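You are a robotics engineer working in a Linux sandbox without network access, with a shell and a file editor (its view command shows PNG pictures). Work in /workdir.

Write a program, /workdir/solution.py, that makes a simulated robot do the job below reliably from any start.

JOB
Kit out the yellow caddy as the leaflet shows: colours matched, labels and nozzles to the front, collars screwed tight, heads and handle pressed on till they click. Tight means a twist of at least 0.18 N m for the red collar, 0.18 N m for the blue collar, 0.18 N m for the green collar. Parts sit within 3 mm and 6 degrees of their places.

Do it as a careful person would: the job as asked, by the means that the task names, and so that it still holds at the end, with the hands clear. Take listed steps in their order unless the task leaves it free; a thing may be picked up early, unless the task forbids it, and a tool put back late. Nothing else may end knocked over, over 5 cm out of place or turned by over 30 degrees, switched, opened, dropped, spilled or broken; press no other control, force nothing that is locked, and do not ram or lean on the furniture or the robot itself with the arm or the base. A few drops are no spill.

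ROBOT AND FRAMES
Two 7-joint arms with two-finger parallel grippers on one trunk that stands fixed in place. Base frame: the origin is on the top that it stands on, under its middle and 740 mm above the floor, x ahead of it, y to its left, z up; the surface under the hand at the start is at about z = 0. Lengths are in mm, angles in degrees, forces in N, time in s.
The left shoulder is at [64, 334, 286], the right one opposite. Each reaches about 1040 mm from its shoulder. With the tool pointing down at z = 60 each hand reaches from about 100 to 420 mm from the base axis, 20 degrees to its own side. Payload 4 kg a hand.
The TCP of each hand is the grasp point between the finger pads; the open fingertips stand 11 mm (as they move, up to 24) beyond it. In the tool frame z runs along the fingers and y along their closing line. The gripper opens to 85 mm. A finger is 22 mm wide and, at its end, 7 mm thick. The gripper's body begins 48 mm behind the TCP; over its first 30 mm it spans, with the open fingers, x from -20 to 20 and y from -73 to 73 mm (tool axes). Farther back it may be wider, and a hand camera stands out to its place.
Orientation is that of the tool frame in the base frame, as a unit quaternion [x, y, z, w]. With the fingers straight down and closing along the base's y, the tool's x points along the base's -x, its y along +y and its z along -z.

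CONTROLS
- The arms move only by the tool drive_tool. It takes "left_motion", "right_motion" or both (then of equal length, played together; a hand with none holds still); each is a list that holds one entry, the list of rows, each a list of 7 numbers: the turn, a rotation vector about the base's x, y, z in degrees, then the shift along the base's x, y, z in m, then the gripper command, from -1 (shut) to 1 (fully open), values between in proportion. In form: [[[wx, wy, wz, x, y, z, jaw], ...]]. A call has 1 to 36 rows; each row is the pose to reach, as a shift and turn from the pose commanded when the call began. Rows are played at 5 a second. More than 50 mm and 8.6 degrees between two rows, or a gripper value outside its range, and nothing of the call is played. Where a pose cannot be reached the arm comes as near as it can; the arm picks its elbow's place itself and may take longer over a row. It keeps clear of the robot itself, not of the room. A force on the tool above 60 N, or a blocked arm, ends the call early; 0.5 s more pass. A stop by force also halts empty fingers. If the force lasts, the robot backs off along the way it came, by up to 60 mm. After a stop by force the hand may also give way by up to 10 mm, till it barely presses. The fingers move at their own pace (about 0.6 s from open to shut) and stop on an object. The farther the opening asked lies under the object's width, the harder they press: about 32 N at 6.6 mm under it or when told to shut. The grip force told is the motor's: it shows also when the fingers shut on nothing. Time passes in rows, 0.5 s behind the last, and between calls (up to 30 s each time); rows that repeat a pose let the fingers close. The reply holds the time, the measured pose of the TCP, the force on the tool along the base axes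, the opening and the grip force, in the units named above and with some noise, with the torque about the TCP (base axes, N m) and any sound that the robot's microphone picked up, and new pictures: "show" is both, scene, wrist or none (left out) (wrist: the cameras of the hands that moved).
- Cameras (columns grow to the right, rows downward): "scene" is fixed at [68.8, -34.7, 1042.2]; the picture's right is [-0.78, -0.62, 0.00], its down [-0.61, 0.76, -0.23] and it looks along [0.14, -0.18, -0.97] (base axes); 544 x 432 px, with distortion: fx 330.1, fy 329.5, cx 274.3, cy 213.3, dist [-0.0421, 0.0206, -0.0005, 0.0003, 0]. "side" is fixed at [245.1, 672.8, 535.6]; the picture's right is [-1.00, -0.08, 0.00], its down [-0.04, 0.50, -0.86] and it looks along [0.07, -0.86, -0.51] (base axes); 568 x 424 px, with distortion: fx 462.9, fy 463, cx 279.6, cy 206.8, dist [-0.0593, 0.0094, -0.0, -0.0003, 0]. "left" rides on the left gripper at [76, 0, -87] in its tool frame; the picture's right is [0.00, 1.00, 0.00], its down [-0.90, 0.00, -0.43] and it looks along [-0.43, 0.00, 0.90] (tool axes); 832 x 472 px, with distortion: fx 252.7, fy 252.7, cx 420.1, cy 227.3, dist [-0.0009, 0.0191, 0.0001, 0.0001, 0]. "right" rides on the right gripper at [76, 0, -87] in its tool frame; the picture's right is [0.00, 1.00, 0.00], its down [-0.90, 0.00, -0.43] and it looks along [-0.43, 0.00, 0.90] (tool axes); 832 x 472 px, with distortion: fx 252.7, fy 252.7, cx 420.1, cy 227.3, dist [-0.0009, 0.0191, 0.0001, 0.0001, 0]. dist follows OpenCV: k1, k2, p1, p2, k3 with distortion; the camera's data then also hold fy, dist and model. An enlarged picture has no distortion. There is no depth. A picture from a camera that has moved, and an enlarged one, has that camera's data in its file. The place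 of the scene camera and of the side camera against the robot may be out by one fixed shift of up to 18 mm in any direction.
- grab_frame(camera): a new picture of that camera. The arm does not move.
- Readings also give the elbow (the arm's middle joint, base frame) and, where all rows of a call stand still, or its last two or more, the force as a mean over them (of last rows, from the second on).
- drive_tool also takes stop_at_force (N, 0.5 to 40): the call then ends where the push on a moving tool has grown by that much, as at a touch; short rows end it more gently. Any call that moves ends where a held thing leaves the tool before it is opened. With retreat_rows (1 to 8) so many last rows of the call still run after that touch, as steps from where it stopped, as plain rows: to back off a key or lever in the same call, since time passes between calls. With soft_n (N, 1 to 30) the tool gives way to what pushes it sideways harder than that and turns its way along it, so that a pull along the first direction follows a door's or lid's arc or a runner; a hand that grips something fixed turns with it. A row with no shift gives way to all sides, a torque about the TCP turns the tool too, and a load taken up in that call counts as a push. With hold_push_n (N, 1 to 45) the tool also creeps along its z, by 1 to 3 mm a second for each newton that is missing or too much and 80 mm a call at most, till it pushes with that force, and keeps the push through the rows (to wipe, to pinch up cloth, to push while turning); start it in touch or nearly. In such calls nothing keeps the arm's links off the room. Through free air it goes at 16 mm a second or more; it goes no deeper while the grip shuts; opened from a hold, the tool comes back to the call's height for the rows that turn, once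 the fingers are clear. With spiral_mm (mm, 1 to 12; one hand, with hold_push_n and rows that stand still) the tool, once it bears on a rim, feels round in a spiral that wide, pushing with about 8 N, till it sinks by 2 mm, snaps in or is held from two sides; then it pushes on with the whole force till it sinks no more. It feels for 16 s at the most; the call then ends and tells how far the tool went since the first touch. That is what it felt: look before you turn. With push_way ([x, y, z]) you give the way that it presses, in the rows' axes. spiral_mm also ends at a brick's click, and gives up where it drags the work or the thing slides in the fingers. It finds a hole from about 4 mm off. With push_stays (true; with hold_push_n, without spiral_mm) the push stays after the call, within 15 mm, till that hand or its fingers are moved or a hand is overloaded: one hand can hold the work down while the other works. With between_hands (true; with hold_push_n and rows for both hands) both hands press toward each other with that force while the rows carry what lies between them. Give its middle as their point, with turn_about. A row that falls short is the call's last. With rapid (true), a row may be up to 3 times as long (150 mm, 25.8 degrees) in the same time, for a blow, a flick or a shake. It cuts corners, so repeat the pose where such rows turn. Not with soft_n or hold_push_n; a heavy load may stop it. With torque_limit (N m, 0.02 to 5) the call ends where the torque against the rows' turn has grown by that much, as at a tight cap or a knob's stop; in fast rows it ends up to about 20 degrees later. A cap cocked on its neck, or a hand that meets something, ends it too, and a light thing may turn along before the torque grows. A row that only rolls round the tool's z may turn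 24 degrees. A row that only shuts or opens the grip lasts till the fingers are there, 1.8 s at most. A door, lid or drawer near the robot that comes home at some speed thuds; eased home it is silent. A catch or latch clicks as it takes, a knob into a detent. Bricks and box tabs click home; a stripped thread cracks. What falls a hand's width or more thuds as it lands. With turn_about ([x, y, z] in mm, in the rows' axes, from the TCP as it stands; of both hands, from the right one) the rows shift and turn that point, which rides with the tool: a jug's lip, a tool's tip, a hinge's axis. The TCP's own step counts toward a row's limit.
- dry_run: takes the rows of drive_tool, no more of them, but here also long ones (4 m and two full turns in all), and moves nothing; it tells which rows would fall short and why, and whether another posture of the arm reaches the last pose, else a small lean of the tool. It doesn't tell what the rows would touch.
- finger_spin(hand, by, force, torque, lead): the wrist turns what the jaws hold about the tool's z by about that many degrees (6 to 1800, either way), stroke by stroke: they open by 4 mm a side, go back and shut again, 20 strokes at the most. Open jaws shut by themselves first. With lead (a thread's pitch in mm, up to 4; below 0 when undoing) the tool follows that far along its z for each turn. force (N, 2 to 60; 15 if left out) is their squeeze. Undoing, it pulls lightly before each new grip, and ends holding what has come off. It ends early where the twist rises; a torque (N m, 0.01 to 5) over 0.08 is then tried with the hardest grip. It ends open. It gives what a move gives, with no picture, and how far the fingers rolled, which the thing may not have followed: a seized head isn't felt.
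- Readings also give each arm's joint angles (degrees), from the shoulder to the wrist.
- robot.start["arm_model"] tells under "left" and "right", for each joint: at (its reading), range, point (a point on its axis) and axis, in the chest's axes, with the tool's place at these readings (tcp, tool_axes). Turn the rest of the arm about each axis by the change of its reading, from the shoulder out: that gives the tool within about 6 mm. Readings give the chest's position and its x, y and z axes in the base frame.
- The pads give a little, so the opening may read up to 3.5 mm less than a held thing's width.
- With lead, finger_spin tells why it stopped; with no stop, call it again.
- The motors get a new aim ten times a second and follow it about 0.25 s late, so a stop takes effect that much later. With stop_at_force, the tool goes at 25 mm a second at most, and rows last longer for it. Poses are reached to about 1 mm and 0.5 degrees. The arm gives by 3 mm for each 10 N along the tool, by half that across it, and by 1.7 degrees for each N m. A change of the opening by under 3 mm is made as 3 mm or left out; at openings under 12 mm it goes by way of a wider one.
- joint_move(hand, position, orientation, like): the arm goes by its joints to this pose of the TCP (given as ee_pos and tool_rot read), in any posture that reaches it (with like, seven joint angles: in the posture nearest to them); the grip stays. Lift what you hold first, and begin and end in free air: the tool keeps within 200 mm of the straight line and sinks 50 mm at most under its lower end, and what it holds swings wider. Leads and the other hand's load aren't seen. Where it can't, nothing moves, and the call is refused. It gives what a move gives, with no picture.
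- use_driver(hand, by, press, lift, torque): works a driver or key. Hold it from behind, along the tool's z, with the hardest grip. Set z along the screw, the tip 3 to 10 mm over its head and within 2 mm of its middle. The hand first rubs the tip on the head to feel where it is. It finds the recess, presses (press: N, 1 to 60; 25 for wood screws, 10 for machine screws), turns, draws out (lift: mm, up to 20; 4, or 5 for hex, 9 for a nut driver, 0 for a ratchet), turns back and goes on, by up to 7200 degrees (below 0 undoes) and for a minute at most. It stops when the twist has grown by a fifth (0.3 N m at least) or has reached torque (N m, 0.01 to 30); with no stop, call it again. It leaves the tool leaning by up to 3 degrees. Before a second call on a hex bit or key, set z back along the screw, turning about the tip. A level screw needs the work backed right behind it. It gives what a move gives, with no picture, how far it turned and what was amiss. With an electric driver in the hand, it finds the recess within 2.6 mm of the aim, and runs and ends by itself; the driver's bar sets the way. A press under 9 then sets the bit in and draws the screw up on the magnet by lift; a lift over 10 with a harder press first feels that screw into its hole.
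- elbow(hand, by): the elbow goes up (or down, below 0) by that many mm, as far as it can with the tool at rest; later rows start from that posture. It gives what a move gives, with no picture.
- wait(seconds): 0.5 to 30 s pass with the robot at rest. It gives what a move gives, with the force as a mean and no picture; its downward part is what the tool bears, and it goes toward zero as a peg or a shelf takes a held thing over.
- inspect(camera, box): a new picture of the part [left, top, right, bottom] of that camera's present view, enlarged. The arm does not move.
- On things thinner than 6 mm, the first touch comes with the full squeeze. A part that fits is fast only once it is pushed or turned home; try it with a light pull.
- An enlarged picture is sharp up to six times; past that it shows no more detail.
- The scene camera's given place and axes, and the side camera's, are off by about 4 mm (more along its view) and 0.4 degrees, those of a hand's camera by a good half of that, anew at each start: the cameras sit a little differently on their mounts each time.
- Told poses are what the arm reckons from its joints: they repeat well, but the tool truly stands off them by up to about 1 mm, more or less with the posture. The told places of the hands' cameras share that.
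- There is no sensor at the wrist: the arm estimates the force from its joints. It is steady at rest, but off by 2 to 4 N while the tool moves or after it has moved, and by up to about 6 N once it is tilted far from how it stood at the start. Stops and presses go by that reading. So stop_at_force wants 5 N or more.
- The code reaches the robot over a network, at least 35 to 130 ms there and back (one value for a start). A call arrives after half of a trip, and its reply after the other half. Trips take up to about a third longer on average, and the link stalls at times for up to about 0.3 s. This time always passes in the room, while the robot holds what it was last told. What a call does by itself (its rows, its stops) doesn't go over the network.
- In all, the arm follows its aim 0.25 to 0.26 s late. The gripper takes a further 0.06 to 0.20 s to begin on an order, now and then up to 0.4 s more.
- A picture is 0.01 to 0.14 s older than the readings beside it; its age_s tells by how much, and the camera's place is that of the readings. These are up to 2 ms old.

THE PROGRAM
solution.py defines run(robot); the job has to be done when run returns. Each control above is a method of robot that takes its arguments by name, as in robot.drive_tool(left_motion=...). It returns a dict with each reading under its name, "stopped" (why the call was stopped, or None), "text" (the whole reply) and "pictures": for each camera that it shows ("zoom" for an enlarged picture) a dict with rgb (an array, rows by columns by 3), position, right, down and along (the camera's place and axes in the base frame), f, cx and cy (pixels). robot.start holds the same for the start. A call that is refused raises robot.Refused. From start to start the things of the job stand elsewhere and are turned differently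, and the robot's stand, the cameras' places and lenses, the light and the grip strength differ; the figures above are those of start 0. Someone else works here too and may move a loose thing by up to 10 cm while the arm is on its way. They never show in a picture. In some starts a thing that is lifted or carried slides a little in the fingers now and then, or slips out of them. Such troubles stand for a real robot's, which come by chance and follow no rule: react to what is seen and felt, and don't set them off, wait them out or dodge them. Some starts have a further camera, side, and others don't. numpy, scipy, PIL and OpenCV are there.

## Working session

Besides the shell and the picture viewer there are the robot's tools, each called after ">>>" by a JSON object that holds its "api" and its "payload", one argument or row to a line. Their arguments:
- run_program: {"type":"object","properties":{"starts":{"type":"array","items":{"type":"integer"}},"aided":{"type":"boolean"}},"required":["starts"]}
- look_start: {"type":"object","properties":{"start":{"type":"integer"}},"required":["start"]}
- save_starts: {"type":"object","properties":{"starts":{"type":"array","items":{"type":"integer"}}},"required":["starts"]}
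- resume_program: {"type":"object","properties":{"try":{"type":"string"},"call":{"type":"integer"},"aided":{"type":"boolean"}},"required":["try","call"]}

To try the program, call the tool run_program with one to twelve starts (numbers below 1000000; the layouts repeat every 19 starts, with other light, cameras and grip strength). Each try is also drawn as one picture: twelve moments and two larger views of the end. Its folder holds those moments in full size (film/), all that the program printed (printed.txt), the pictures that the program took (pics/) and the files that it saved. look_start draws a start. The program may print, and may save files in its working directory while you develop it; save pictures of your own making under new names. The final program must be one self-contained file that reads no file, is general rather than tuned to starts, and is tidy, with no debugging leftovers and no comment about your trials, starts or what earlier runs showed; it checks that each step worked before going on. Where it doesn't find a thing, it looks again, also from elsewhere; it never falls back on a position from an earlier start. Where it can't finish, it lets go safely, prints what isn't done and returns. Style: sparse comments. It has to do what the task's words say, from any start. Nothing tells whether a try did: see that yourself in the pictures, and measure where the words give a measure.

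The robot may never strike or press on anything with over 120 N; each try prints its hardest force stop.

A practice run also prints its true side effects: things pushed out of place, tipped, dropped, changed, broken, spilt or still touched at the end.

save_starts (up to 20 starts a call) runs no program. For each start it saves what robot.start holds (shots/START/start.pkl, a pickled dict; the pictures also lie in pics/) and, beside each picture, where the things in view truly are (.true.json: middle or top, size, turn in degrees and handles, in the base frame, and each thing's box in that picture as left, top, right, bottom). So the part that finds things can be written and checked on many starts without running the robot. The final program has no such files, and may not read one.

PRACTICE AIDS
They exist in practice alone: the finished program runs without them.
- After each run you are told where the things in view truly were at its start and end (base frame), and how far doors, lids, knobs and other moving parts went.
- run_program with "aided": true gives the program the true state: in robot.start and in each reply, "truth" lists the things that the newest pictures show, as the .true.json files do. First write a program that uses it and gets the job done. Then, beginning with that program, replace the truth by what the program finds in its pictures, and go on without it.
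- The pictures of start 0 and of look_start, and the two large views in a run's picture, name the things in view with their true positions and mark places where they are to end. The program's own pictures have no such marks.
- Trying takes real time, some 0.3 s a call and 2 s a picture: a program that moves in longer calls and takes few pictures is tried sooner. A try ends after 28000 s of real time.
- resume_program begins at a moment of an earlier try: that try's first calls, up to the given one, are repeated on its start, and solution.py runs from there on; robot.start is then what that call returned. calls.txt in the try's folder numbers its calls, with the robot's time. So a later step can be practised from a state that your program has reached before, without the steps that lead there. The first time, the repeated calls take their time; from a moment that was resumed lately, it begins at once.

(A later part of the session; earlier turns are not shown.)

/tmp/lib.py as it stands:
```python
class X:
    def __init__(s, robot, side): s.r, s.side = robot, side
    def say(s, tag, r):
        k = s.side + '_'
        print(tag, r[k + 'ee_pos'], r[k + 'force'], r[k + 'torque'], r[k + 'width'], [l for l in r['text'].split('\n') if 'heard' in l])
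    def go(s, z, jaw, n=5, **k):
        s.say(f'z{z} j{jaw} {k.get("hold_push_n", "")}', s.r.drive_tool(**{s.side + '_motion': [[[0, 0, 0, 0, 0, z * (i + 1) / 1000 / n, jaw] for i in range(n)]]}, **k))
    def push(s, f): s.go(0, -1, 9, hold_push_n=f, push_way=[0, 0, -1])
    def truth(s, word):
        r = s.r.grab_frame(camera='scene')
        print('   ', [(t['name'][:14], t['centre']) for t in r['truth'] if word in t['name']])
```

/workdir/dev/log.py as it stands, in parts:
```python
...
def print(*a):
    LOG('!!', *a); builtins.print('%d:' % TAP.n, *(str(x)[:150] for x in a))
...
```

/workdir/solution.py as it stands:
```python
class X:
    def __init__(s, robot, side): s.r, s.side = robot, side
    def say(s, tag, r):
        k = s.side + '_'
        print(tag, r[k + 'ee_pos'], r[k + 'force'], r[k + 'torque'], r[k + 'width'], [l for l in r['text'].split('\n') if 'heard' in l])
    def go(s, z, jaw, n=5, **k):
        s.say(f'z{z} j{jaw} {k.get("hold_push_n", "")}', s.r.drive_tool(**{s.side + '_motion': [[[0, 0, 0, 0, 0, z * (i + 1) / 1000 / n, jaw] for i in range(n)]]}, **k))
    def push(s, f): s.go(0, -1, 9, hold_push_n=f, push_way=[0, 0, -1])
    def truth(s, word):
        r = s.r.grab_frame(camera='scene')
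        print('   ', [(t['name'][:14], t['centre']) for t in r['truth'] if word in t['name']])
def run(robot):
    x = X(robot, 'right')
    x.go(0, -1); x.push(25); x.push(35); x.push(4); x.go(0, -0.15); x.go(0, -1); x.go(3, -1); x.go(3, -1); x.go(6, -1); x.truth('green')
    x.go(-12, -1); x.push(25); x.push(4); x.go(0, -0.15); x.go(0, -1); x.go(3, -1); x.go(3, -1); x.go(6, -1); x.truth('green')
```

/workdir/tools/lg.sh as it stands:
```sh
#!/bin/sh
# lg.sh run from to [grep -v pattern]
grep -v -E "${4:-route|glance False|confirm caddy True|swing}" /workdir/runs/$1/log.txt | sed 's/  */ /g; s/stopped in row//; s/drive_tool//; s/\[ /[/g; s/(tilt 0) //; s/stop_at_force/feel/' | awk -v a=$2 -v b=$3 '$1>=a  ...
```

```bash
cd /workdir; cat > tools/snaps.py <<'E'
import sys,re,os
tot=0
for run in sys.argv[1:]:
    if not os.path.exists(run+'/log.txt'): continue
    snaps=[];push=[]
    for l in open(run+'/log.txt'):
        w=l.split()
        if 'snap' in l or 'click' in l: snaps.append((w[0],'push' in l))
        if 'pop' in l or 'crack' in l: print(run,w[0],w[-1])
        if 'hold_push' in l: push.append(w[0]+('L' if ' left ' in l else 'R'))
        if '======' in l and 'done=True' in l and ('head' in l or 'handle' in l):
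            tot+=1
            if len(snaps)!=1 or not snaps[0][1]: print(run,w[0],*w[4:6],snaps,push[:1],len(push))
            snaps=[];push=[]
print(tot)
E
python3 tools/snaps.py runs/016* runs/019* runs/02[4-9]* runs/03[01]*; grep -ho "heard: [a-z, ]*" runs/*/log.txt | sort | uniq -c
```

```text
runs/016_start38 445 green head [('423', False)] ['433R'] 4
runs/019_start39 433 blue head [] ['424L'] 5
runs/019_start39 451 green head [] ['442L'] 5
runs/024_start57 694 green head [('647', False)] ['676L'] 10
runs/026_start70 538 red head [] ['517L'] 10
runs/029_start93 1159 red head [] ['1139R'] 10
runs/029_start94 1125 blue head [('1097', False)] ['1107R'] 10
runs/031_start110 691 blue head [('661', False)] ['673L'] 10
runs/031_start111 681 pop']
204
      1 heard: pop
    232 heard: snap
     49 heard: thud
      6 heard: thud, thud
```

```bash
cd /workdir; tools/lg.sh 026_start70 510 538 | cut -c1-150; tools/lg.sh 019_start39 420 451 | cut -c1-150; cat /tmp/lib.py > solution.py; cat >> solution.py <<'E'
def run(robot):
    x = X(robot, 'left')
    x.go(3, -1); x.go(3, -1); x.go(6, -1); x.truth('red')
    x.go(-12, -1); x.push(25); x.push(40); x.push(4); x.go(12, -1); x.truth('red')
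E
```

```text
512 check_hold red head at [204. 102.3 232.3] yaw -90 lean 0.4 ERR [0. -0.7 1.3] -0.7 (tilt 1) sup 0.66 [-0. -0.2 -0. 0.2 -0.3 0.4]
513 confirm red collar True at [213.2 102.6 146. ] yaw -90 lean 0.1 ERR [0.2 0.6 -0. ] 0.0 sup 0.64
516 .  {'feel': 7} left [213.0, 102.5, 206.3] F [-0.4, 0.0, 3.4] w 24.0 []
517 .  {'hold_push_n': 25} left [213.9, 101.9, 196.4] F [-1.0, 2.6, 23.6] w 24.0 []
518 .  {'hold_push_n': 35} left [214.3, 101.1, 196.1] F [-1.8, 5.5, 36.2] w 24.0 []
519 .  {'hold_push_n': 45} left [214.5, 100.9, 186.8] F [-2.5, 5.7, 38.8] w 23.6 []
520 .  {'hold_push_n': 45} left [214.7, 100.5, 181.2] F [-3.0, 7.7, 46.1] w 23.6 []
521 .  {'hold_push_n': 4} left [213.8, 102.5, 181.5] F [-0.7, 0.4, 3.8] w 23.6 []
528 .  {'feel': 7} left [212.8, 102.1, 225.2] F [0.5, -0.3, 4.1] w 0.0 [' 8 (left hand): FORCE']
529 .  {'hold_push_n': 25} left [214.2, 101.1, 224.2] F [-0.1, 2.8, 26.7] w 0.0 []
530 .  {'hold_push_n': 35} left [214.5, 100.4, 224.5] F [-0.3, 4.1, 33.5] w 0.0 []
531 .  {'hold_push_n': 45} left [215.2, 99.8, 224.2] F [-1.3, 6.2, 45.4] w 0.0 []
532 .  {'hold_push_n': 45} left [215.3, 99.7, 224.2] F [-1.1, 6.7, 43.7] w 0.0 []
533 .  {'hold_push_n': 4} left [213.7, 102.0, 224.4] F [1.6, 0.3, 4.3] w 0.0 []
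538 inspect red head True at [203.2 101.3 170.4] yaw -89 lean 0.3 ERR [0.2 0.3 -0.6] 0.4 (tilt 1) sup 0.76
538 install ======== red head done=True
421 .  {'feel': 12} left [284.0, 141.9, 195.1] F [1.9, 0.4, 2.1] w 40.5 []
422 take blue head w 23.9 q [21.6 7.5 -20.4 122.4 3.8 50.3 -49.6]
424 .  {'hold_push_n': 25} left [286.1, 142.1, 194.7] F [-3.0, 3.7, 26.8] w 23.9 []
425 .  {'hold_push_n': 35} left [286.2, 142.0, 194.6] F [-4.0, 3.7, 34.0] w 23.9 []
426 .  {'hold_push_n': 45} left [286.4, 141.2, 194.3] F [-5.4, 6.4, 43.9] w 23.9 []
427 .  {'hold_push_n': 45} left [286.8, 141.0, 194.2] F [-6.2, 5.0, 46.0] w 23.9 []
428 .  {'hold_push_n': 4} left [286.2, 142.7, 194.5] F [1.6, -0.6, 4.0] w 23.9 []
433 inspect blue head True at [275.5 141.8 168.9] yaw -85 lean 0.2 ERR [-0.5 -0.2 -0.1] -0.9 (tilt 1) sup 0.84
433 install ======== blue head done=True
433 transfer green head left (294 51 191|5 0) w 24.0/40.0 c 0
437 inspect green head True at [284.5 49.8 168.9] yaw -85 lean 0.3 ERR [-0.5 -0.2 -0.1] 0.2 sup 0.83
440 .  {'feel': 12} left [293.4, 50.8, 194.7] F [1.0, 0.2, 1.7] w 39.6 []
441 take green head w 23.9 q [31.6 17. -23.4 110.7 8.8 53.7 -64.8]
442 .  {'hold_push_n': 25} left [294.0, 49.7, 194.0] F [-0.8, 4.6, 26.3] w 23.9 []
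443 .  {'hold_push_n': 35} left [294.3, 49.2, 194.0] F [-2.2, 6.1, 34.5] w 23.9 []
444 .  {'hold_push_n': 45} left [294.4, 48.9, 194.0] F [-3.0, 6.3, 43.3] w 23.9 []
445 .  {'hold_push_n': 45} left [294.7, 48.4, 193.9] F [-3.4, 6.5, 44.5] w 23.9 []
446 .  {'hold_push_n': 4} left [293.8, 50.2, 194.0] F [1.3, -0.5, 4.7] w 23.9 []
451 inspect green head True at [284.1 49.6 168.6] yaw -85 lean 0.4 ERR [-0.9 -0.4 -0.4] 0.2 sup 0.82
451 install ======== green head done=True
451 transfer pumice block left (140 139 62|-60 15) w 55/71 c 0
```

>>> {"api": "resume_program", "payload": {
  "try": "026_start70",
  "call": 521,
  "aided": true
}}

```text
start 70: the program ran to its end; ended at 903 s after 10 calls; force stops 0; side effects: cd collar red is still touched; cd head red is still touched; picture: runs/034_start70/film.png
truly, at the start (base frame, mm): cleaning caddy middle [251.0, 11.0, 29.0], turned -90.0 degrees; red-banded sprayer bottle middle [134.0, 195.0, 70.0], turned -94.0 degrees; dip tube middle [363.0, -222.0, 88.0], turned -105.0 degrees; blue-banded sprayer bottle middle [456.0, 294.0, 70.0], turned 85.0 degrees; dip tube middle [346.0, -283.0, 88.0], turned -105.0 degrees; green-banded sprayer bottle middle [402.0, 10.0, 70.0], turned 147.0 degrees; dip tube middle [329.0, -345.0, 88.0], turned -105.0 degrees; scrubbing brush middle [222.0, 233.0, 59.0], turned 52.0 degrees; pumice block middle [223.0, 323.0, 38.0], turned -179.0 degrees; red collar middle [203.0, -244.0, 19.0], turned -105.0 degrees; red trigger head middle [256.0, -325.0, 46.0], turned -105.0 degrees; blue collar middle [179.0, -323.0, 19.0], turned -110.0 degrees; blue trigger head middle [290.0, -201.0, 46.0], turned -105.0 degrees; green collar middle [220.0, -182.0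, 19.0], turned -105.0 degrees; green trigger head middle [273.0, -263.0, 46.0], turned -105.0 degrees; caddy handle middle [399.0, -329.0, 125.0], turned -105.0 degrees
truly, at the end (base frame, mm): cleaning caddy middle [251.0, 11.0, 29.0], turned -90.0 degrees; red-banded sprayer bottle middle [212.0, 103.0, 94.0], turned -90.0 degrees; dip tube middle [213.0, 103.0, 114.0], turned -73.0 degrees; blue-banded sprayer bottle middle [213.0, 10.0, 82.0], turned -91.0 degrees; dip tube middle [213.0, 11.0, 103.0], turned -54.0 degrees; green-banded sprayer bottle middle [213.0, -82.0, 82.0], turned -91.0 degrees; dip tube middle [213.0, -82.0, 103.0], turned -32.0 degrees; scrubbing brush middle [222.0, 233.0, 59.0], turned 52.0 degrees; pumice block middle [223.0, 323.0, 38.0], turned -179.0 degrees; red collar middle [212.0, 103.0, 158.0], turned -20.0 degrees; red trigger head middle [203.0, 103.0, 182.0], turned -89.0 degrees; blue collar middle [213.0, 10.0, 146.0], turned -169.0 degrees; blue trigger head middle [203.0, 11.0, 170.0], turned -89.0 degrees; green collar middle [213.0, -82.0, 146.0], turned -68.0 degrees; green trigger head middle [203.0, -82.0, 169.0], turned -90.0 degrees; caddy handle middle [399.0, -329.0, 125.0], turned -105.0 degrees
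z3 j-1  [213.6, 103.6, 182.2] [0.4, 1.6, -1.5] [-0.15, -0.59, 0.02] 23.6 []
z3 j-1  [213.2, 103.0, 184.6] [1.2, 1.3, -2.2] [-0.18, -0.49, -0.12] 23.6 []
z6 j-1  [213.1, 103.3, 191.3] [0.2, 0.3, -1.5] [-0.02, -0.54, -0.12] 23.6 []
    [('red-banded spr', [212.0, 103.0, 92.0]), ('red collar', [212.0, 104.0, 157.0]), ('red trigger he', [203.0, 103.0, 180.0])]
z-12 j-1  [213.0, 102.6, 181.3] [-0.4, 0.6, 6.2] [0.04, -0.59, 0.23] 23.6 []
z0 j-1 25 [213.4, 102.1, 181.2] [-3.1, 2.7, 24.7] [0.1, -0.41, 0.2] 23.6 []
z0 j-1 40 [213.9, 101.6, 181.1] [-4.8, 5.2, 39.9] [0.11, -0.34, 0.18] 23.6 []
z0 j-1 4 [213.0, 103.1, 181.3] [-0.3, 0.5, 3.8] [-0.03, -0.72, 0.18] 23.6 []
z12 j-1  [213.0, 103.0, 192.9] [3.5, 1.5, -2.6] [-0.07, -0.03, -0.15] 23.6 []
    [('red-banded spr', [212.0, 103.0, 94.0]), ('red collar', [212.0, 103.0, 158.0]), ('red trigger he', [203.0, 103.0, 182.0])]
```

```bash
cd /workdir; cat src/40_hand.py
```

```text
# ---------------------------------------------------------------- the hands

class Hand:
    def __init__(self, robot, side):
        self.robot, self.side = robot, side
        chest = shift(*robot.start["chest position"])
        self.linkage = Linkage(robot.start["arm_model"][side], chest)
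        self.held = self.hold = None
        self.snags = []
        self.read(robot.start)
        self.jaw = min(self.width, WIDEST)
        self.picture = robot.start["pictures"].get(side) or robot.grab_frame(camera=side)["pictures"][side]
        self.lens = inverse(self.pose) @ camera_pose(self.picture)
        self.mount, self.cast = np.eye(4), colour_cast(self.picture["rgb"])
        self.home = pointing_down(370, self.linkage.shoulder[1], 420, 0, -10)
        self.perch = pointing_down(460, self.linkage.shoulder[1], 865, 0, 90)

    @property
    def parked(self):
        return gap(self.pose, self.perch)[0] < 100

    @property
    def winding(self):
        """How far the upper arm or the forearm is rolled."""
        return np.abs(self.joints[[2, 4]]).max()

    def rolls(self, poses):
        """How far the wrist has to roll to reach each pose."""
        return np.abs(self.linkage.joints(poses) - self.joints)[:, 6]

    def read(self, reply):
        self.pose = shift(*reply[f"{self.side}_ee_pos"])
        self.pose[:3, :3] = Rotation.from_quat(reply[f"{self.side}_tool_rot"]).as_matrix()
        self.width = reply[f"{self.side}_width"]
        self.joints, self.elbow = np.array(reply[f"{self.side}_joint angles"]), np.array(reply[f"{self.side}_elbow"])
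        if self.held and (self.width < 5 or "left the tool" in (reply["stopped"] or "")):
            thing, self.held = self.held, None
            thing.lose(self.pose[:3, 3])
            raise Trouble(f"the {thing.name} slipped out")
        if self.held:
            self.held.pose = self.pose @ self.hold
        return reply

    def play(self, poses, start=None, **options):
        steps = [difference(self.pose if start is None else start, pose) for pose in poses]
        rows = [[*step[3:].tolist(), *(step[:3] / 1000).tolist(), float(2 * self.jaw / WIDEST - 1)] for step in steps]
        return self.read(self.robot.drive_tool(**{f"{self.side}_motion": [rows]}, **options))

    def follow(self, poses):
        """Goes through poses in free air, keeping the elbow up. Where it falls short, it goes some way back."""
        trail, poses = [self.pose], np.array(poses)
        # An elbow that may stick out to the side is checked more often.
        shares = 1 + 2 * (self.sticks_out(self.linkage.elbows(self.linkage.joints(poses))) > -40)
        for part in np.split(poses, 1 + np.nonzero(np.diff(np.cumsum(shares) // 10))[0]):
            stopped = self.play(part, trail[-1])["stopped"]
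            trail += list(part)
            if stopped or max(gap(self.pose, trail[-1])) > 8:
                self.snags.append(self.pose)
                reached = np.argmin([sum(gap(self.pose, pose)) for pose in trail])
                self.play(along([self.pose, *trail[reached::-1][:10]], 25)[:36])
                self.raise_elbow()
                raise Trouble(f"the {self.side} hand fell short" + (f" ({stopped})" if stopped else ""))
            self.raise_elbow()

    def sticks_out(self, elbow):
        return (elbow - self.linkage.shoulder)[..., 1] * np.sign(self.linkage.shoulder[1])

    def raise_elbow(self):
        wanted = self.linkage.joints(self.pose[None])
        elbow = self.linkage.elbows(wanted)[0]
        sag = np.linalg.norm(elbow - self.elbow)
        most = 20 if self.sticks_out(self.elbow) > max(self.sticks_out(elbow), 0) else 55
        # Raised across the point over the shoulder, the elbow would wind the arm up.
        if sag > (most if wanted[0, 1] * np.sign(self.joints[1]) > 5 else 150):
            self.read(self.robot.elbow(hand=self.side, by=float(min(sag, 400))))

    def settle(self, goal, within=0.5):
        for _ in range(2):
            distance, angle = gap(self.pose, goal)
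            if distance < within and angle < 0.6 * within:
                break
            self.play(line(self.pose, goal, 10))

    def feel(self, goal, force, pace=5.0):
        """Goes slowly toward goal. Tells whether it touched something."""
        poses = line(self.pose, goal, max(pace, gap(self.pose, goal)[0] / 35))
        return bool(self.play(poses, stop_at_force=force)["stopped"])

    def push(self):
        """Presses down harder and harder, at last with a wiggle, then eases off. Tells whether something clicked."""
        def clicks(force, sway=0.0):
            poses = [shift(sway * np.sin(a), sway * np.sin(2 * a)) @ self.pose for a in np.linspace(0, 2 * np.pi, 9)]
            text = self.play(poses, hold_push_n=force, push_way=[0, 0, -1])["text"]
            return "snap" in text or "click" in text

        floor = self.pose[2, 3] - 25
        clicked = any(clicks(*effort) for effort in ((25,), (35,), (45,), (45, 1.5)) if self.pose[2, 3] > floor)
        return clicks(4) or clicked

    def twirl(self, angle, torque):
        """Turns the cap between the open jaws, with the wrist in the middle of its range. Gives why it stopped."""
        roll = -self.joints[6] * self.linkage.axes[6] @ self.linkage.tool[:3, 2] - np.copysign(65, angle)
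        self.follow([self.pose @ turn(EZ, part) for part in np.linspace(0, roll, int(abs(roll) / 8) + 2)[1:]])
        reply = self.robot.finger_spin(hand=self.side, by=angle, force=20, torque=torque, lead=np.copysign(4, angle))
        self.read(reply)
        self.jaw = self.width
        return reply["stopped"] or ""

    def swing(self, goal):
        self.read(self.robot.joint_move(
            hand=self.side, position=goal[:3, 3].tolist(), like=self.linkage.joints(goal[None])[0].tolist(),
            orientation=Rotation.from_matrix(goal[:3, :3]).as_quat().tolist()))

    def grip(self, width):
        self.jaw = min(width, WIDEST)
        if abs(self.jaw - self.width) > 2:
            self.play([self.pose])

    def enlarge(self, left, top, width):
        height, full = self.picture["rgb"].shape[:2]
        size = np.round(np.array([full, height]) * np.clip(width / full, 1 / 6, 1))
        corner = np.clip(np.round([left, top]), 0, [full, height] - size)
        box = np.r_[corner, corner + size].astype(int).tolist()
        picture = self.robot.inspect(camera=self.side, box=box)["pictures"]["zoom"]
        return View(picture, camera_pose(picture) @ inverse(self.lens), self.width, self.mount, self.cast)

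    def snap(self, point, radius):
        """A picture of what lies within radius of a point."""
        x, y, z = apply(inverse(self.pose @ self.lens), point)
        scale = self.picture["f"] / max(z, 50)
        return self.enlarge(self.picture["cx"] + scale * (x - 1.76 * radius), self.picture["cy"] + scale * (y - radius),
                            scale * 3.52 * radius)

    def panorama(self):
        full = self.picture["rgb"].shape[1]
        return [self.enlarge(left * full, top * full, 0.53 * full) for left, top in ((0, 0), (0.47, 0), (0.235, 0.24))]
```

```bash
cd /workdir; cat src/55_job.py; cat build.sh
```

```text
# ---------------------------------------------------------------- the job

STEPS = (BOTTLE,), (TUBE,), (COLLAR,), (HEAD,), (BRUSH, PUMICE), (HANDLE,)
TWIST = 0.4
# Offsets to try in three rounds. Most lie along the jaws' faces, where a part's place in them is least sure.
PROBES = ([(0, 0)], [(0, 0), (-2.2, 0), (2.2, 0), (0, -2), (0, 2)],
          [(-4.4, 0), (4.4, 0), (-2.6, -2.2), (2.6, -2.2), (-2.6, 2.2), (2.6, 2.2), (-6.6, 0), (6.6, 0)])
IN_HAND, SLIPPED = np.array([[0.2, 0.5, 0.2, 2, 0.7, 2], [0.3, 0.5, 1.5, 2, 4, 2]])
SEATED, PROUD = np.array([[0.4, 0.4, 0.3, 0.3, 0.3, 6], [0.4, 0.4, 4, 0.3, 0.3, 6]])


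class Job(Lookout):

    def __init__(self, robot):
        super().__init__(robot)
        self.origin = self.first_hold = None

    def approach(self, hand, thing, tool):
        """Brings the hand over a grasp and measures the thing anew. Tells whether all is still as planned."""
        planned, hover, views = thing.pose, tool @ shift(z=-HOVER), []
        screened = self.bench.screened(thing, tool[None])[0]
        if screened and not (thing.sightings or self.make_sure(thing, [])):
            return False
        if gap(hand.pose, hover)[0] > 80:
            self.travel(hand, self.bench.vantage(hand, hover))
            hand.grip(WIDEST)
            views.append(hand.snap(thing.middle, 200))
            if self.glance(hand, views):
                return False
        self.travel(hand, hover)
        hand.grip(WIDEST)
        if not screened:
            close = [hand.snap(apply(tool, 25 * EZ), 50 + min(thing.kind.mesh.radius, 80) / 2)]
            if tilted(thing, 5 if thing.kind is HEAD else 1) and not thing.aboard:
                self.confirm(thing, thing.sightings + views + close, FREE / 3)
            if not (self.inspect if thing.aboard else self.confirm)(thing, close):
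                thing.tried.append((hand, tool))
                thing.lose()
                return False
        return max(gap(planned, thing.pose)) < 5

    def take(self, thing, direct):
        """Grasps a thing, unless it turns out to be in order. Gives the hand and the next stop, if not the seat."""
        for _ in range(5):
            self.find(thing)
            self.find_label(thing)
            hand, number, tool, stop = self.bench.transfer(thing, self.goal(thing), direct)
            local, width, opening, _ = (column[number] for column in grasps(thing.kind))
            planned = thing.pose
            as_planned = self.approach(hand, thing, tool)
            if self.in_order(thing):
                return None, None
            if not as_planned:
                continue
            tool = thing.pose @ inverse(planned) @ tool
            thing.tried.append((hand, tool))
            thing.sightings, thing.label_looks = [], 0
            hand.grip(opening)
            hand.settle(tool @ shift(z=-HOVER), 1.5)
            if not hand.feel(tool, 12) and gap(hand.pose, tool)[0] < 4:
                hand.settle(tool, 1)
                hand.grip(0)
                if abs(hand.width - width) < 2.5 + width / 20:
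                    # The jaws square the part up, so only errors along their faces remain.
                    error = difference(np.eye(4), inverse(hand.pose) @ tool) * [1, 0, 1, 0, 1, 0]
                    hand.held, hand.hold = thing, nudged(np.eye(4), error) @ inverse(local)
                    self.origin = thing.pose = hand.pose @ hand.hold
                    self.first_hold = hand.hold
                    return hand, stop
                hand.grip(opening)
            self.back_off(hand)
        raise Trouble(f"the {thing.name} could not be taken")

    @staticmethod
    def back_off(hand):
        hand.follow(line(hand.pose, hand.pose @ shift(z=-HOVER), 12))

    def let_go(self, hand):
        hand.held = None
        hand.grip(hand.width + 12)
        self.back_off(hand)

    @staticmethod
    def lift(hand):
        hand.held.aboard = False
        hand.follow(line(hand.pose, shift(z=MOUTH[hand.held.kind] + 20) @ hand.pose, 12))

    def check_hold(self, hand, view, twin):
        """Sees how the thing lies in the fingers now: it may have slid down or swung about the closing line."""
        view = copy.copy(view)
        view.twins = [twin]
        thing, pads, taken = hand.held, view.tool @ shift(z=10), view.tool @ self.first_hold
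        ups = unit(np.array([EZ, taken[:3, :3] @ self.origin[2, :3]]) @ pads[:3, :3] * [1, 0, 1])
        slack, tilts = 0, (0, -4, 4, -9, 9, -16, 16, -26, 26)
        if thing.kind is HANDLE:
            # Its foot is so far off that a small error at the bar must not be taken for a tilt.
            slack, tilts = [1, 0, 1, 0, 0, 0], range(-20, 21, 2)

        def tried(guess, play):
            match = fitted(guess, [view], [], np.maximum(play, slack), pads, (2, 1.2, 0.7, 0.4))
            change = difference(np.eye(4), inverse(pads) @ match.pose @ inverse(taken) @ pads)
            rise = (ups @ change[:3]).min()
            odds = 1 if play is IN_HAND else 0.87 - (change[4] / 60) ** 2 - max(rise / 15, 0, (-rise - 17) / 300)
            if thing.kind is HANDLE:
                odds *= 0.55 * (1 + foot_support(match, view))
            return odds * support(match, [view], [], ways=pads[:3, ::2].T), match

        slides = [-length * up for up in ups[:1 + (ups[0] @ ups[1] < 0.9)] for length in (0, 4, 8, 12, 17, 22, 28)]
        slips = [thing.moved(pads @ shift(*slide) @ turn(EY, tilt) @ inverse(pads) @ taken)
                 for slide in slides for tilt in tilts]
        fingers = apply(view.tool, gripper_balls(view.width)[:PADS, :3])
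        matches = [tried(guess, SLIPPED) for guess in slips if guess.distances(fingers).min() < 5.5]
        score, match = first([tried(thing.moved(taken), IN_HAND), *matches], 1)[0]
        if score > 0.8 * SURE:
            hand.hold, thing.pose = inverse(view.tool) @ match.pose, match.pose

    def line_up(self, hand, place, height):
        """Brings the held thing over its seat, or over another place. Gives the thing's pose there."""
        thing, sure = hand.held, place is not None
        for _ in range(4):
            goal = self.goal(thing) if place is None else place
            cost, spin = self.bench.landing(hand, goal)
            if cost >= NEVER + 300 and place is None:
                raise Trouble(f"the {thing.name} lies badly in the fingers")
            over, size = shift(z=height) @ goal @ spin @ inverse(hand.hold), 45 + thing.kind.mesh.radius / 5
            self.travel(hand, shift(z=5) @ over @ shift(4, 18 if thing.kind is HANDLE else 4))
            twin = hand.snap(apply(hand.pose, (size - 20) * EZ), size)
            hand.settle(over, 1.5)
            views = [hand.snap(apply(hand.pose, (size - 20) * EZ), size)]
            self.check_hold(hand, views[0], twin)
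            if place is None:
                views.append(hand.snap(goal[:3, 3] * [1, 1, 0.5], 130))
                sure |= self.confirm(self.caddy, views)
                goal = self.goal(thing)
                if thing.base is not self.caddy and self.confirm(thing.base, views, SLIDING / 10):
                    goal[:2, 3] = thing.base.pose[:2, 3]
            if not sure:
                self.find(self.caddy, again=True)
                sure = True
            elif max(gap(hand.pose, shift(z=height) @ goal @ spin @ inverse(hand.hold))) < 5:
                return goal @ spin
        raise Trouble(f"the {thing.name} could not be lined up")

    def lower(self, hand, place=None):
        """Lowers the held thing till it rests on its seat, or at another place."""
        thing = hand.held
        mouth = MOUTH[thing.kind] * (place is None or place[2, 2] > 0.9)
        loose = LOOSE.get(thing.kind, 0) * (place is None)
        inside = INSIDE[thing.kind] if place is None else 15 if mouth and thing.kind is HEAD else 30
        for attempt, offsets in enumerate(PROBES[:3 if place is None else 2]):
            goal = self.line_up(hand, place, mouth + 28 + 10 * attempt)
            tool = goal @ inverse(hand.hold)
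            for offset in offsets:
                aim = shift(*turn(EZ, tipping(tool)[1])[:2, :2] @ offset) @ tool
                hand.settle(shift(z=mouth + 8) @ aim)
                hand.feel(shift(z=loose - 7) @ aim, 7, 2.5 if thing.kind is HEAD else 5)
                if hand.pose[2, 3] < tool[2, 3] + inside:
                    hand.hold = inverse(aim) @ goal
                    return self.note(thing, shift(z=loose) @ goal)
                hand.play([shift(z=5) @ hand.pose])
            hand.follow(line(hand.pose, raised(hand.pose, tool[2, 3] + mouth + 28), 10))
        raise Trouble(f"the {thing.name} does not go in")

    def screw(self, hand):
        collar, hand.held = hand.held, None
        hand.grip(hand.width + 16)
        if collar.fast:
            # It went tight above its seat: back it off so that the thread takes anew.
            hand.twirl(-400, 1.5 * TWIST)
        stopped = next(filter(None, (hand.twirl(300, TWIST) for _ in range(5))), "")
        collar.pose, collar.fast = self.goal(collar), "torque asked" in stopped
        self.back_off(hand)

    def press(self, hand):
        """Presses a part home as it is held, and where that is not enough, with the shut fingertips."""
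        thing = hand.held
        thing.fast = hand.push() or thing.fast
        self.let_go(hand)
        if not thing.fast and lean(-hand.pose[:3, 2]) < 25:
            hand.grip(0)
            top = apply(self.goal(thing), thing.kind.mesh.high * EZ)
            tool = shift(*top - apply(hand.pose, fingertip(0) * EZ)) @ hand.pose
            hand.settle(shift(z=30) @ tool, 1)
            if hand.feel(shift(z=-8) @ tool, 7):
                thing.fast = hand.push() or hand.pose[2, 3] < tool[2, 3] + 2
            self.back_off(hand)

    def in_order(self, thing):
        if not (thing.aboard and thing.fast):
            return False
        off = inverse(self.goal(thing)) @ thing.pose
        yaw = 0 if thing.kind.round else wrap(heading(off[:, 0]), 360 / len(likenesses(thing.kind, off)))
        return np.hypot(*off[:2, 3]) < 3 and off[2, 3] < 2.8 and np.hypot(yaw, lean(off[:3, 2])) < 5

    def inspect(self, thing, views):
        """Measures how a part sits in the caddy. Tells whether it is seen there."""
        others, goal = self.bench.others(thing), self.goal(thing)
        yaw = heading((inverse(goal) @ thing.pose)[:, 0])

        def tried(height, play):
            guess = thing.moved(goal @ upright(0, 0, height, yaw))
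            match = fitted(guess, views, others, play, goal, (2.5, 1.5, 0.8, 0.5))
            doubt = abs(match.pose[2, 3] - goal[2, 3]) / (300 if thing.kind in LOOSE else 60)
            return support(match, views, others) - doubt, match

        proud = [tried(height, PROUD) for height in {0, 5, LOOSE.get(thing.kind, 0)}]
        score, match = first([tried(0, SEATED), *proud], 1)[0]
        seen = score >= SURE * (0.6 if thing.kind is TUBE else 1.15)
        if seen:
            self.note(thing, match.pose, views)
        return seen

    def fit(self, hand, stop):
        """Brings the held part to its seat and makes it fast if the grasp suits, or sets it down at a stop."""
        thing = hand.held
        if thing.aboard and thing.kind in LOOSE and stop is None:
            goal = shift(z=thing.pose[2, 3] - self.goal(thing)[2, 3]) @ self.goal(thing)
            goal = min(likenesses(thing.kind, goal), key=lambda pose: gap(pose, thing.pose)[1])
            hand.settle(goal @ inverse(hand.hold), 1.5)
        else:
            self.lift(hand)
            self.lower(hand, stop)
            thing.stops.append(thing.pose)
        if not (thing.aboard and fastens(thing.kind, inverse(hand.hold))):
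            return self.let_go(hand)
        {COLLAR: self.screw, HEAD: self.press, HANDLE: self.press}.get(thing.kind, self.let_go)(hand)
        hand.grip(WIDEST)
        views = [hand.snap(apply(hand.pose, (HOVER + 30) * EZ), radius) for radius in (60, 130)]
        self.confirm(self.caddy, views)
        if not self.inspect(thing, views):
            thing.lose()

    def install(self, thing):
        """Puts a part in order and checks it, or gets it one grasp nearer to that."""
        self.find(thing)
        self.find_label(thing)
        hand, stop = (None, None) if self.in_order(thing) else self.take(thing, True)
        if hand:
            self.fit(hand, stop)
            self.find_label(thing)
        thing.done = self.in_order(thing)

    def make_room(self, thing):
        """Sets a thing aside where the finished sprayers would leave no room to take it."""
        self.find(thing)
        later = copy.copy(self.bench)
        later.things = [self.caddy, self.rack, *(part.moved(self.goal(part)) for part in self.of(BOTTLE, HEAD))]
        if min(later.grasp_costs(hand, thing, thing.pose)[0].min() for hand in self.hands) > 100:
            hand, stop = self.take(thing, False)
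            if hand:
                self.fit(hand, stop)

    def review(self, things):
        """Looks at the caddy from its front and checks some of its parts once more."""
        front = heading(-self.caddy.pose[:, 1])
        views = [view for aside in (25, -25) for view in self.look(self.caddy.middle + 70 * EZ, front + aside, 170)]
        if self.confirm(self.caddy, views):
            for thing in things:
                if self.inspect(thing, views):
                    thing.done = self.in_order(thing)
                else:
                    thing.lose()

    def put_down(self, hand):
        """Sets the held thing where it can rest; failing that, lowers it to the table just as it hangs."""
        thing = hand.held
        places = [(self.bench.landing(hand, place)[0], place) for place in (self.origin, *self.bench.stops(thing))]
        hanging = self.bench.layings(thing, [thing.kind.grounded(turn(EX, 180) @ hand.hold)])
        places += [(NEVER / 2 + self.bench.landing(hand, place)[0], place) for place in hanging]
        places.sort(key=lambda pair: pair[0])
        for _, place in places[:2] + [pair for pair in places if pair[0] >= NEVER / 2][:3]:
            if not hand.held or self.attempt(self.lower, hand, place):
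                break
        if hand.held:
            self.let_go(hand)
            thing.lose()

    def recover(self):
        for hand in self.hands:
            if hand.held:
                self.attempt(self.let_go if hand.held.aboard else self.put_down, hand)

    def step(self, things):
        """Installs the parts of one step of the leaflet, the handiest first. Tells whether all are done."""
        tries = dict.fromkeys(things, 0)

        def rank(thing):
            # What is lost, or has fallen onto the caddy, may be in the others' way.
            if thing.pose is None or not thing.aboard and self.caddy.distances(thing.hull * [1, 1, 0]).min() < 1:
                return tries[thing] - 4, 0
            if tilted(thing):
                return tries[thing], np.inf
            cost = min((grasps(thing.kind)[3] + self.bench.picks(hand, thing)[0]).min() for hand in self.hands)
            return tries[thing], cost + np.linalg.norm(thing.middle - self.caddy.middle) / 10

        while pending := [thing for thing in things if not thing.done and tries[thing] < 10 + 3 * thing.aboard]:
            thing = min(pending, key=rank)
            if thing.pose is None:
                tries[thing] += 0 if self.attempt(self.find, thing) else 4
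                continue
            tries[thing] += 1
            if not self.attempt(self.install, thing):
                self.recover()
                if thing.pose is not None and not thing.aboard and tries[thing] % 2:
                    thing.lose()
        return all(thing.done for thing in things)

    def work(self):
        self.survey()
        for kinds in STEPS:
            if TUBE in kinds:
                for thing in self.of(BRUSH, PUMICE):
                    if not self.attempt(self.make_room, thing):
                        self.recover()
            things = self.of(*kinds)
            if self.step(things) and kinds[0] in (BOTTLE, HEAD, HANDLE):
                self.attempt(self.review, things)
                self.step(things)
            if not all(thing.done for thing in things):
                return


def run(robot):
    job = Job(robot)
    try:
        job.attempt(job.work)
    finally:
        job.recover()
        for hand in job.hands:
            job.attempt(job.park, hand)
    left = [thing.name for thing in job.parts if not thing.done]
    print("Not done: " + ", ".join(left) if left else "The caddy is kitted out.")
#!/bin/sh
# build.sh [dev]
cd /workdir; cat src/*.py > solution.py
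[ -n "$1" ] && cat dev/log.py >> solution.py
[ -n "$2" ] && cat $2 >> solution.py
python3 -c "exec(open('solution.py').read())" && wc -l solution.py
```

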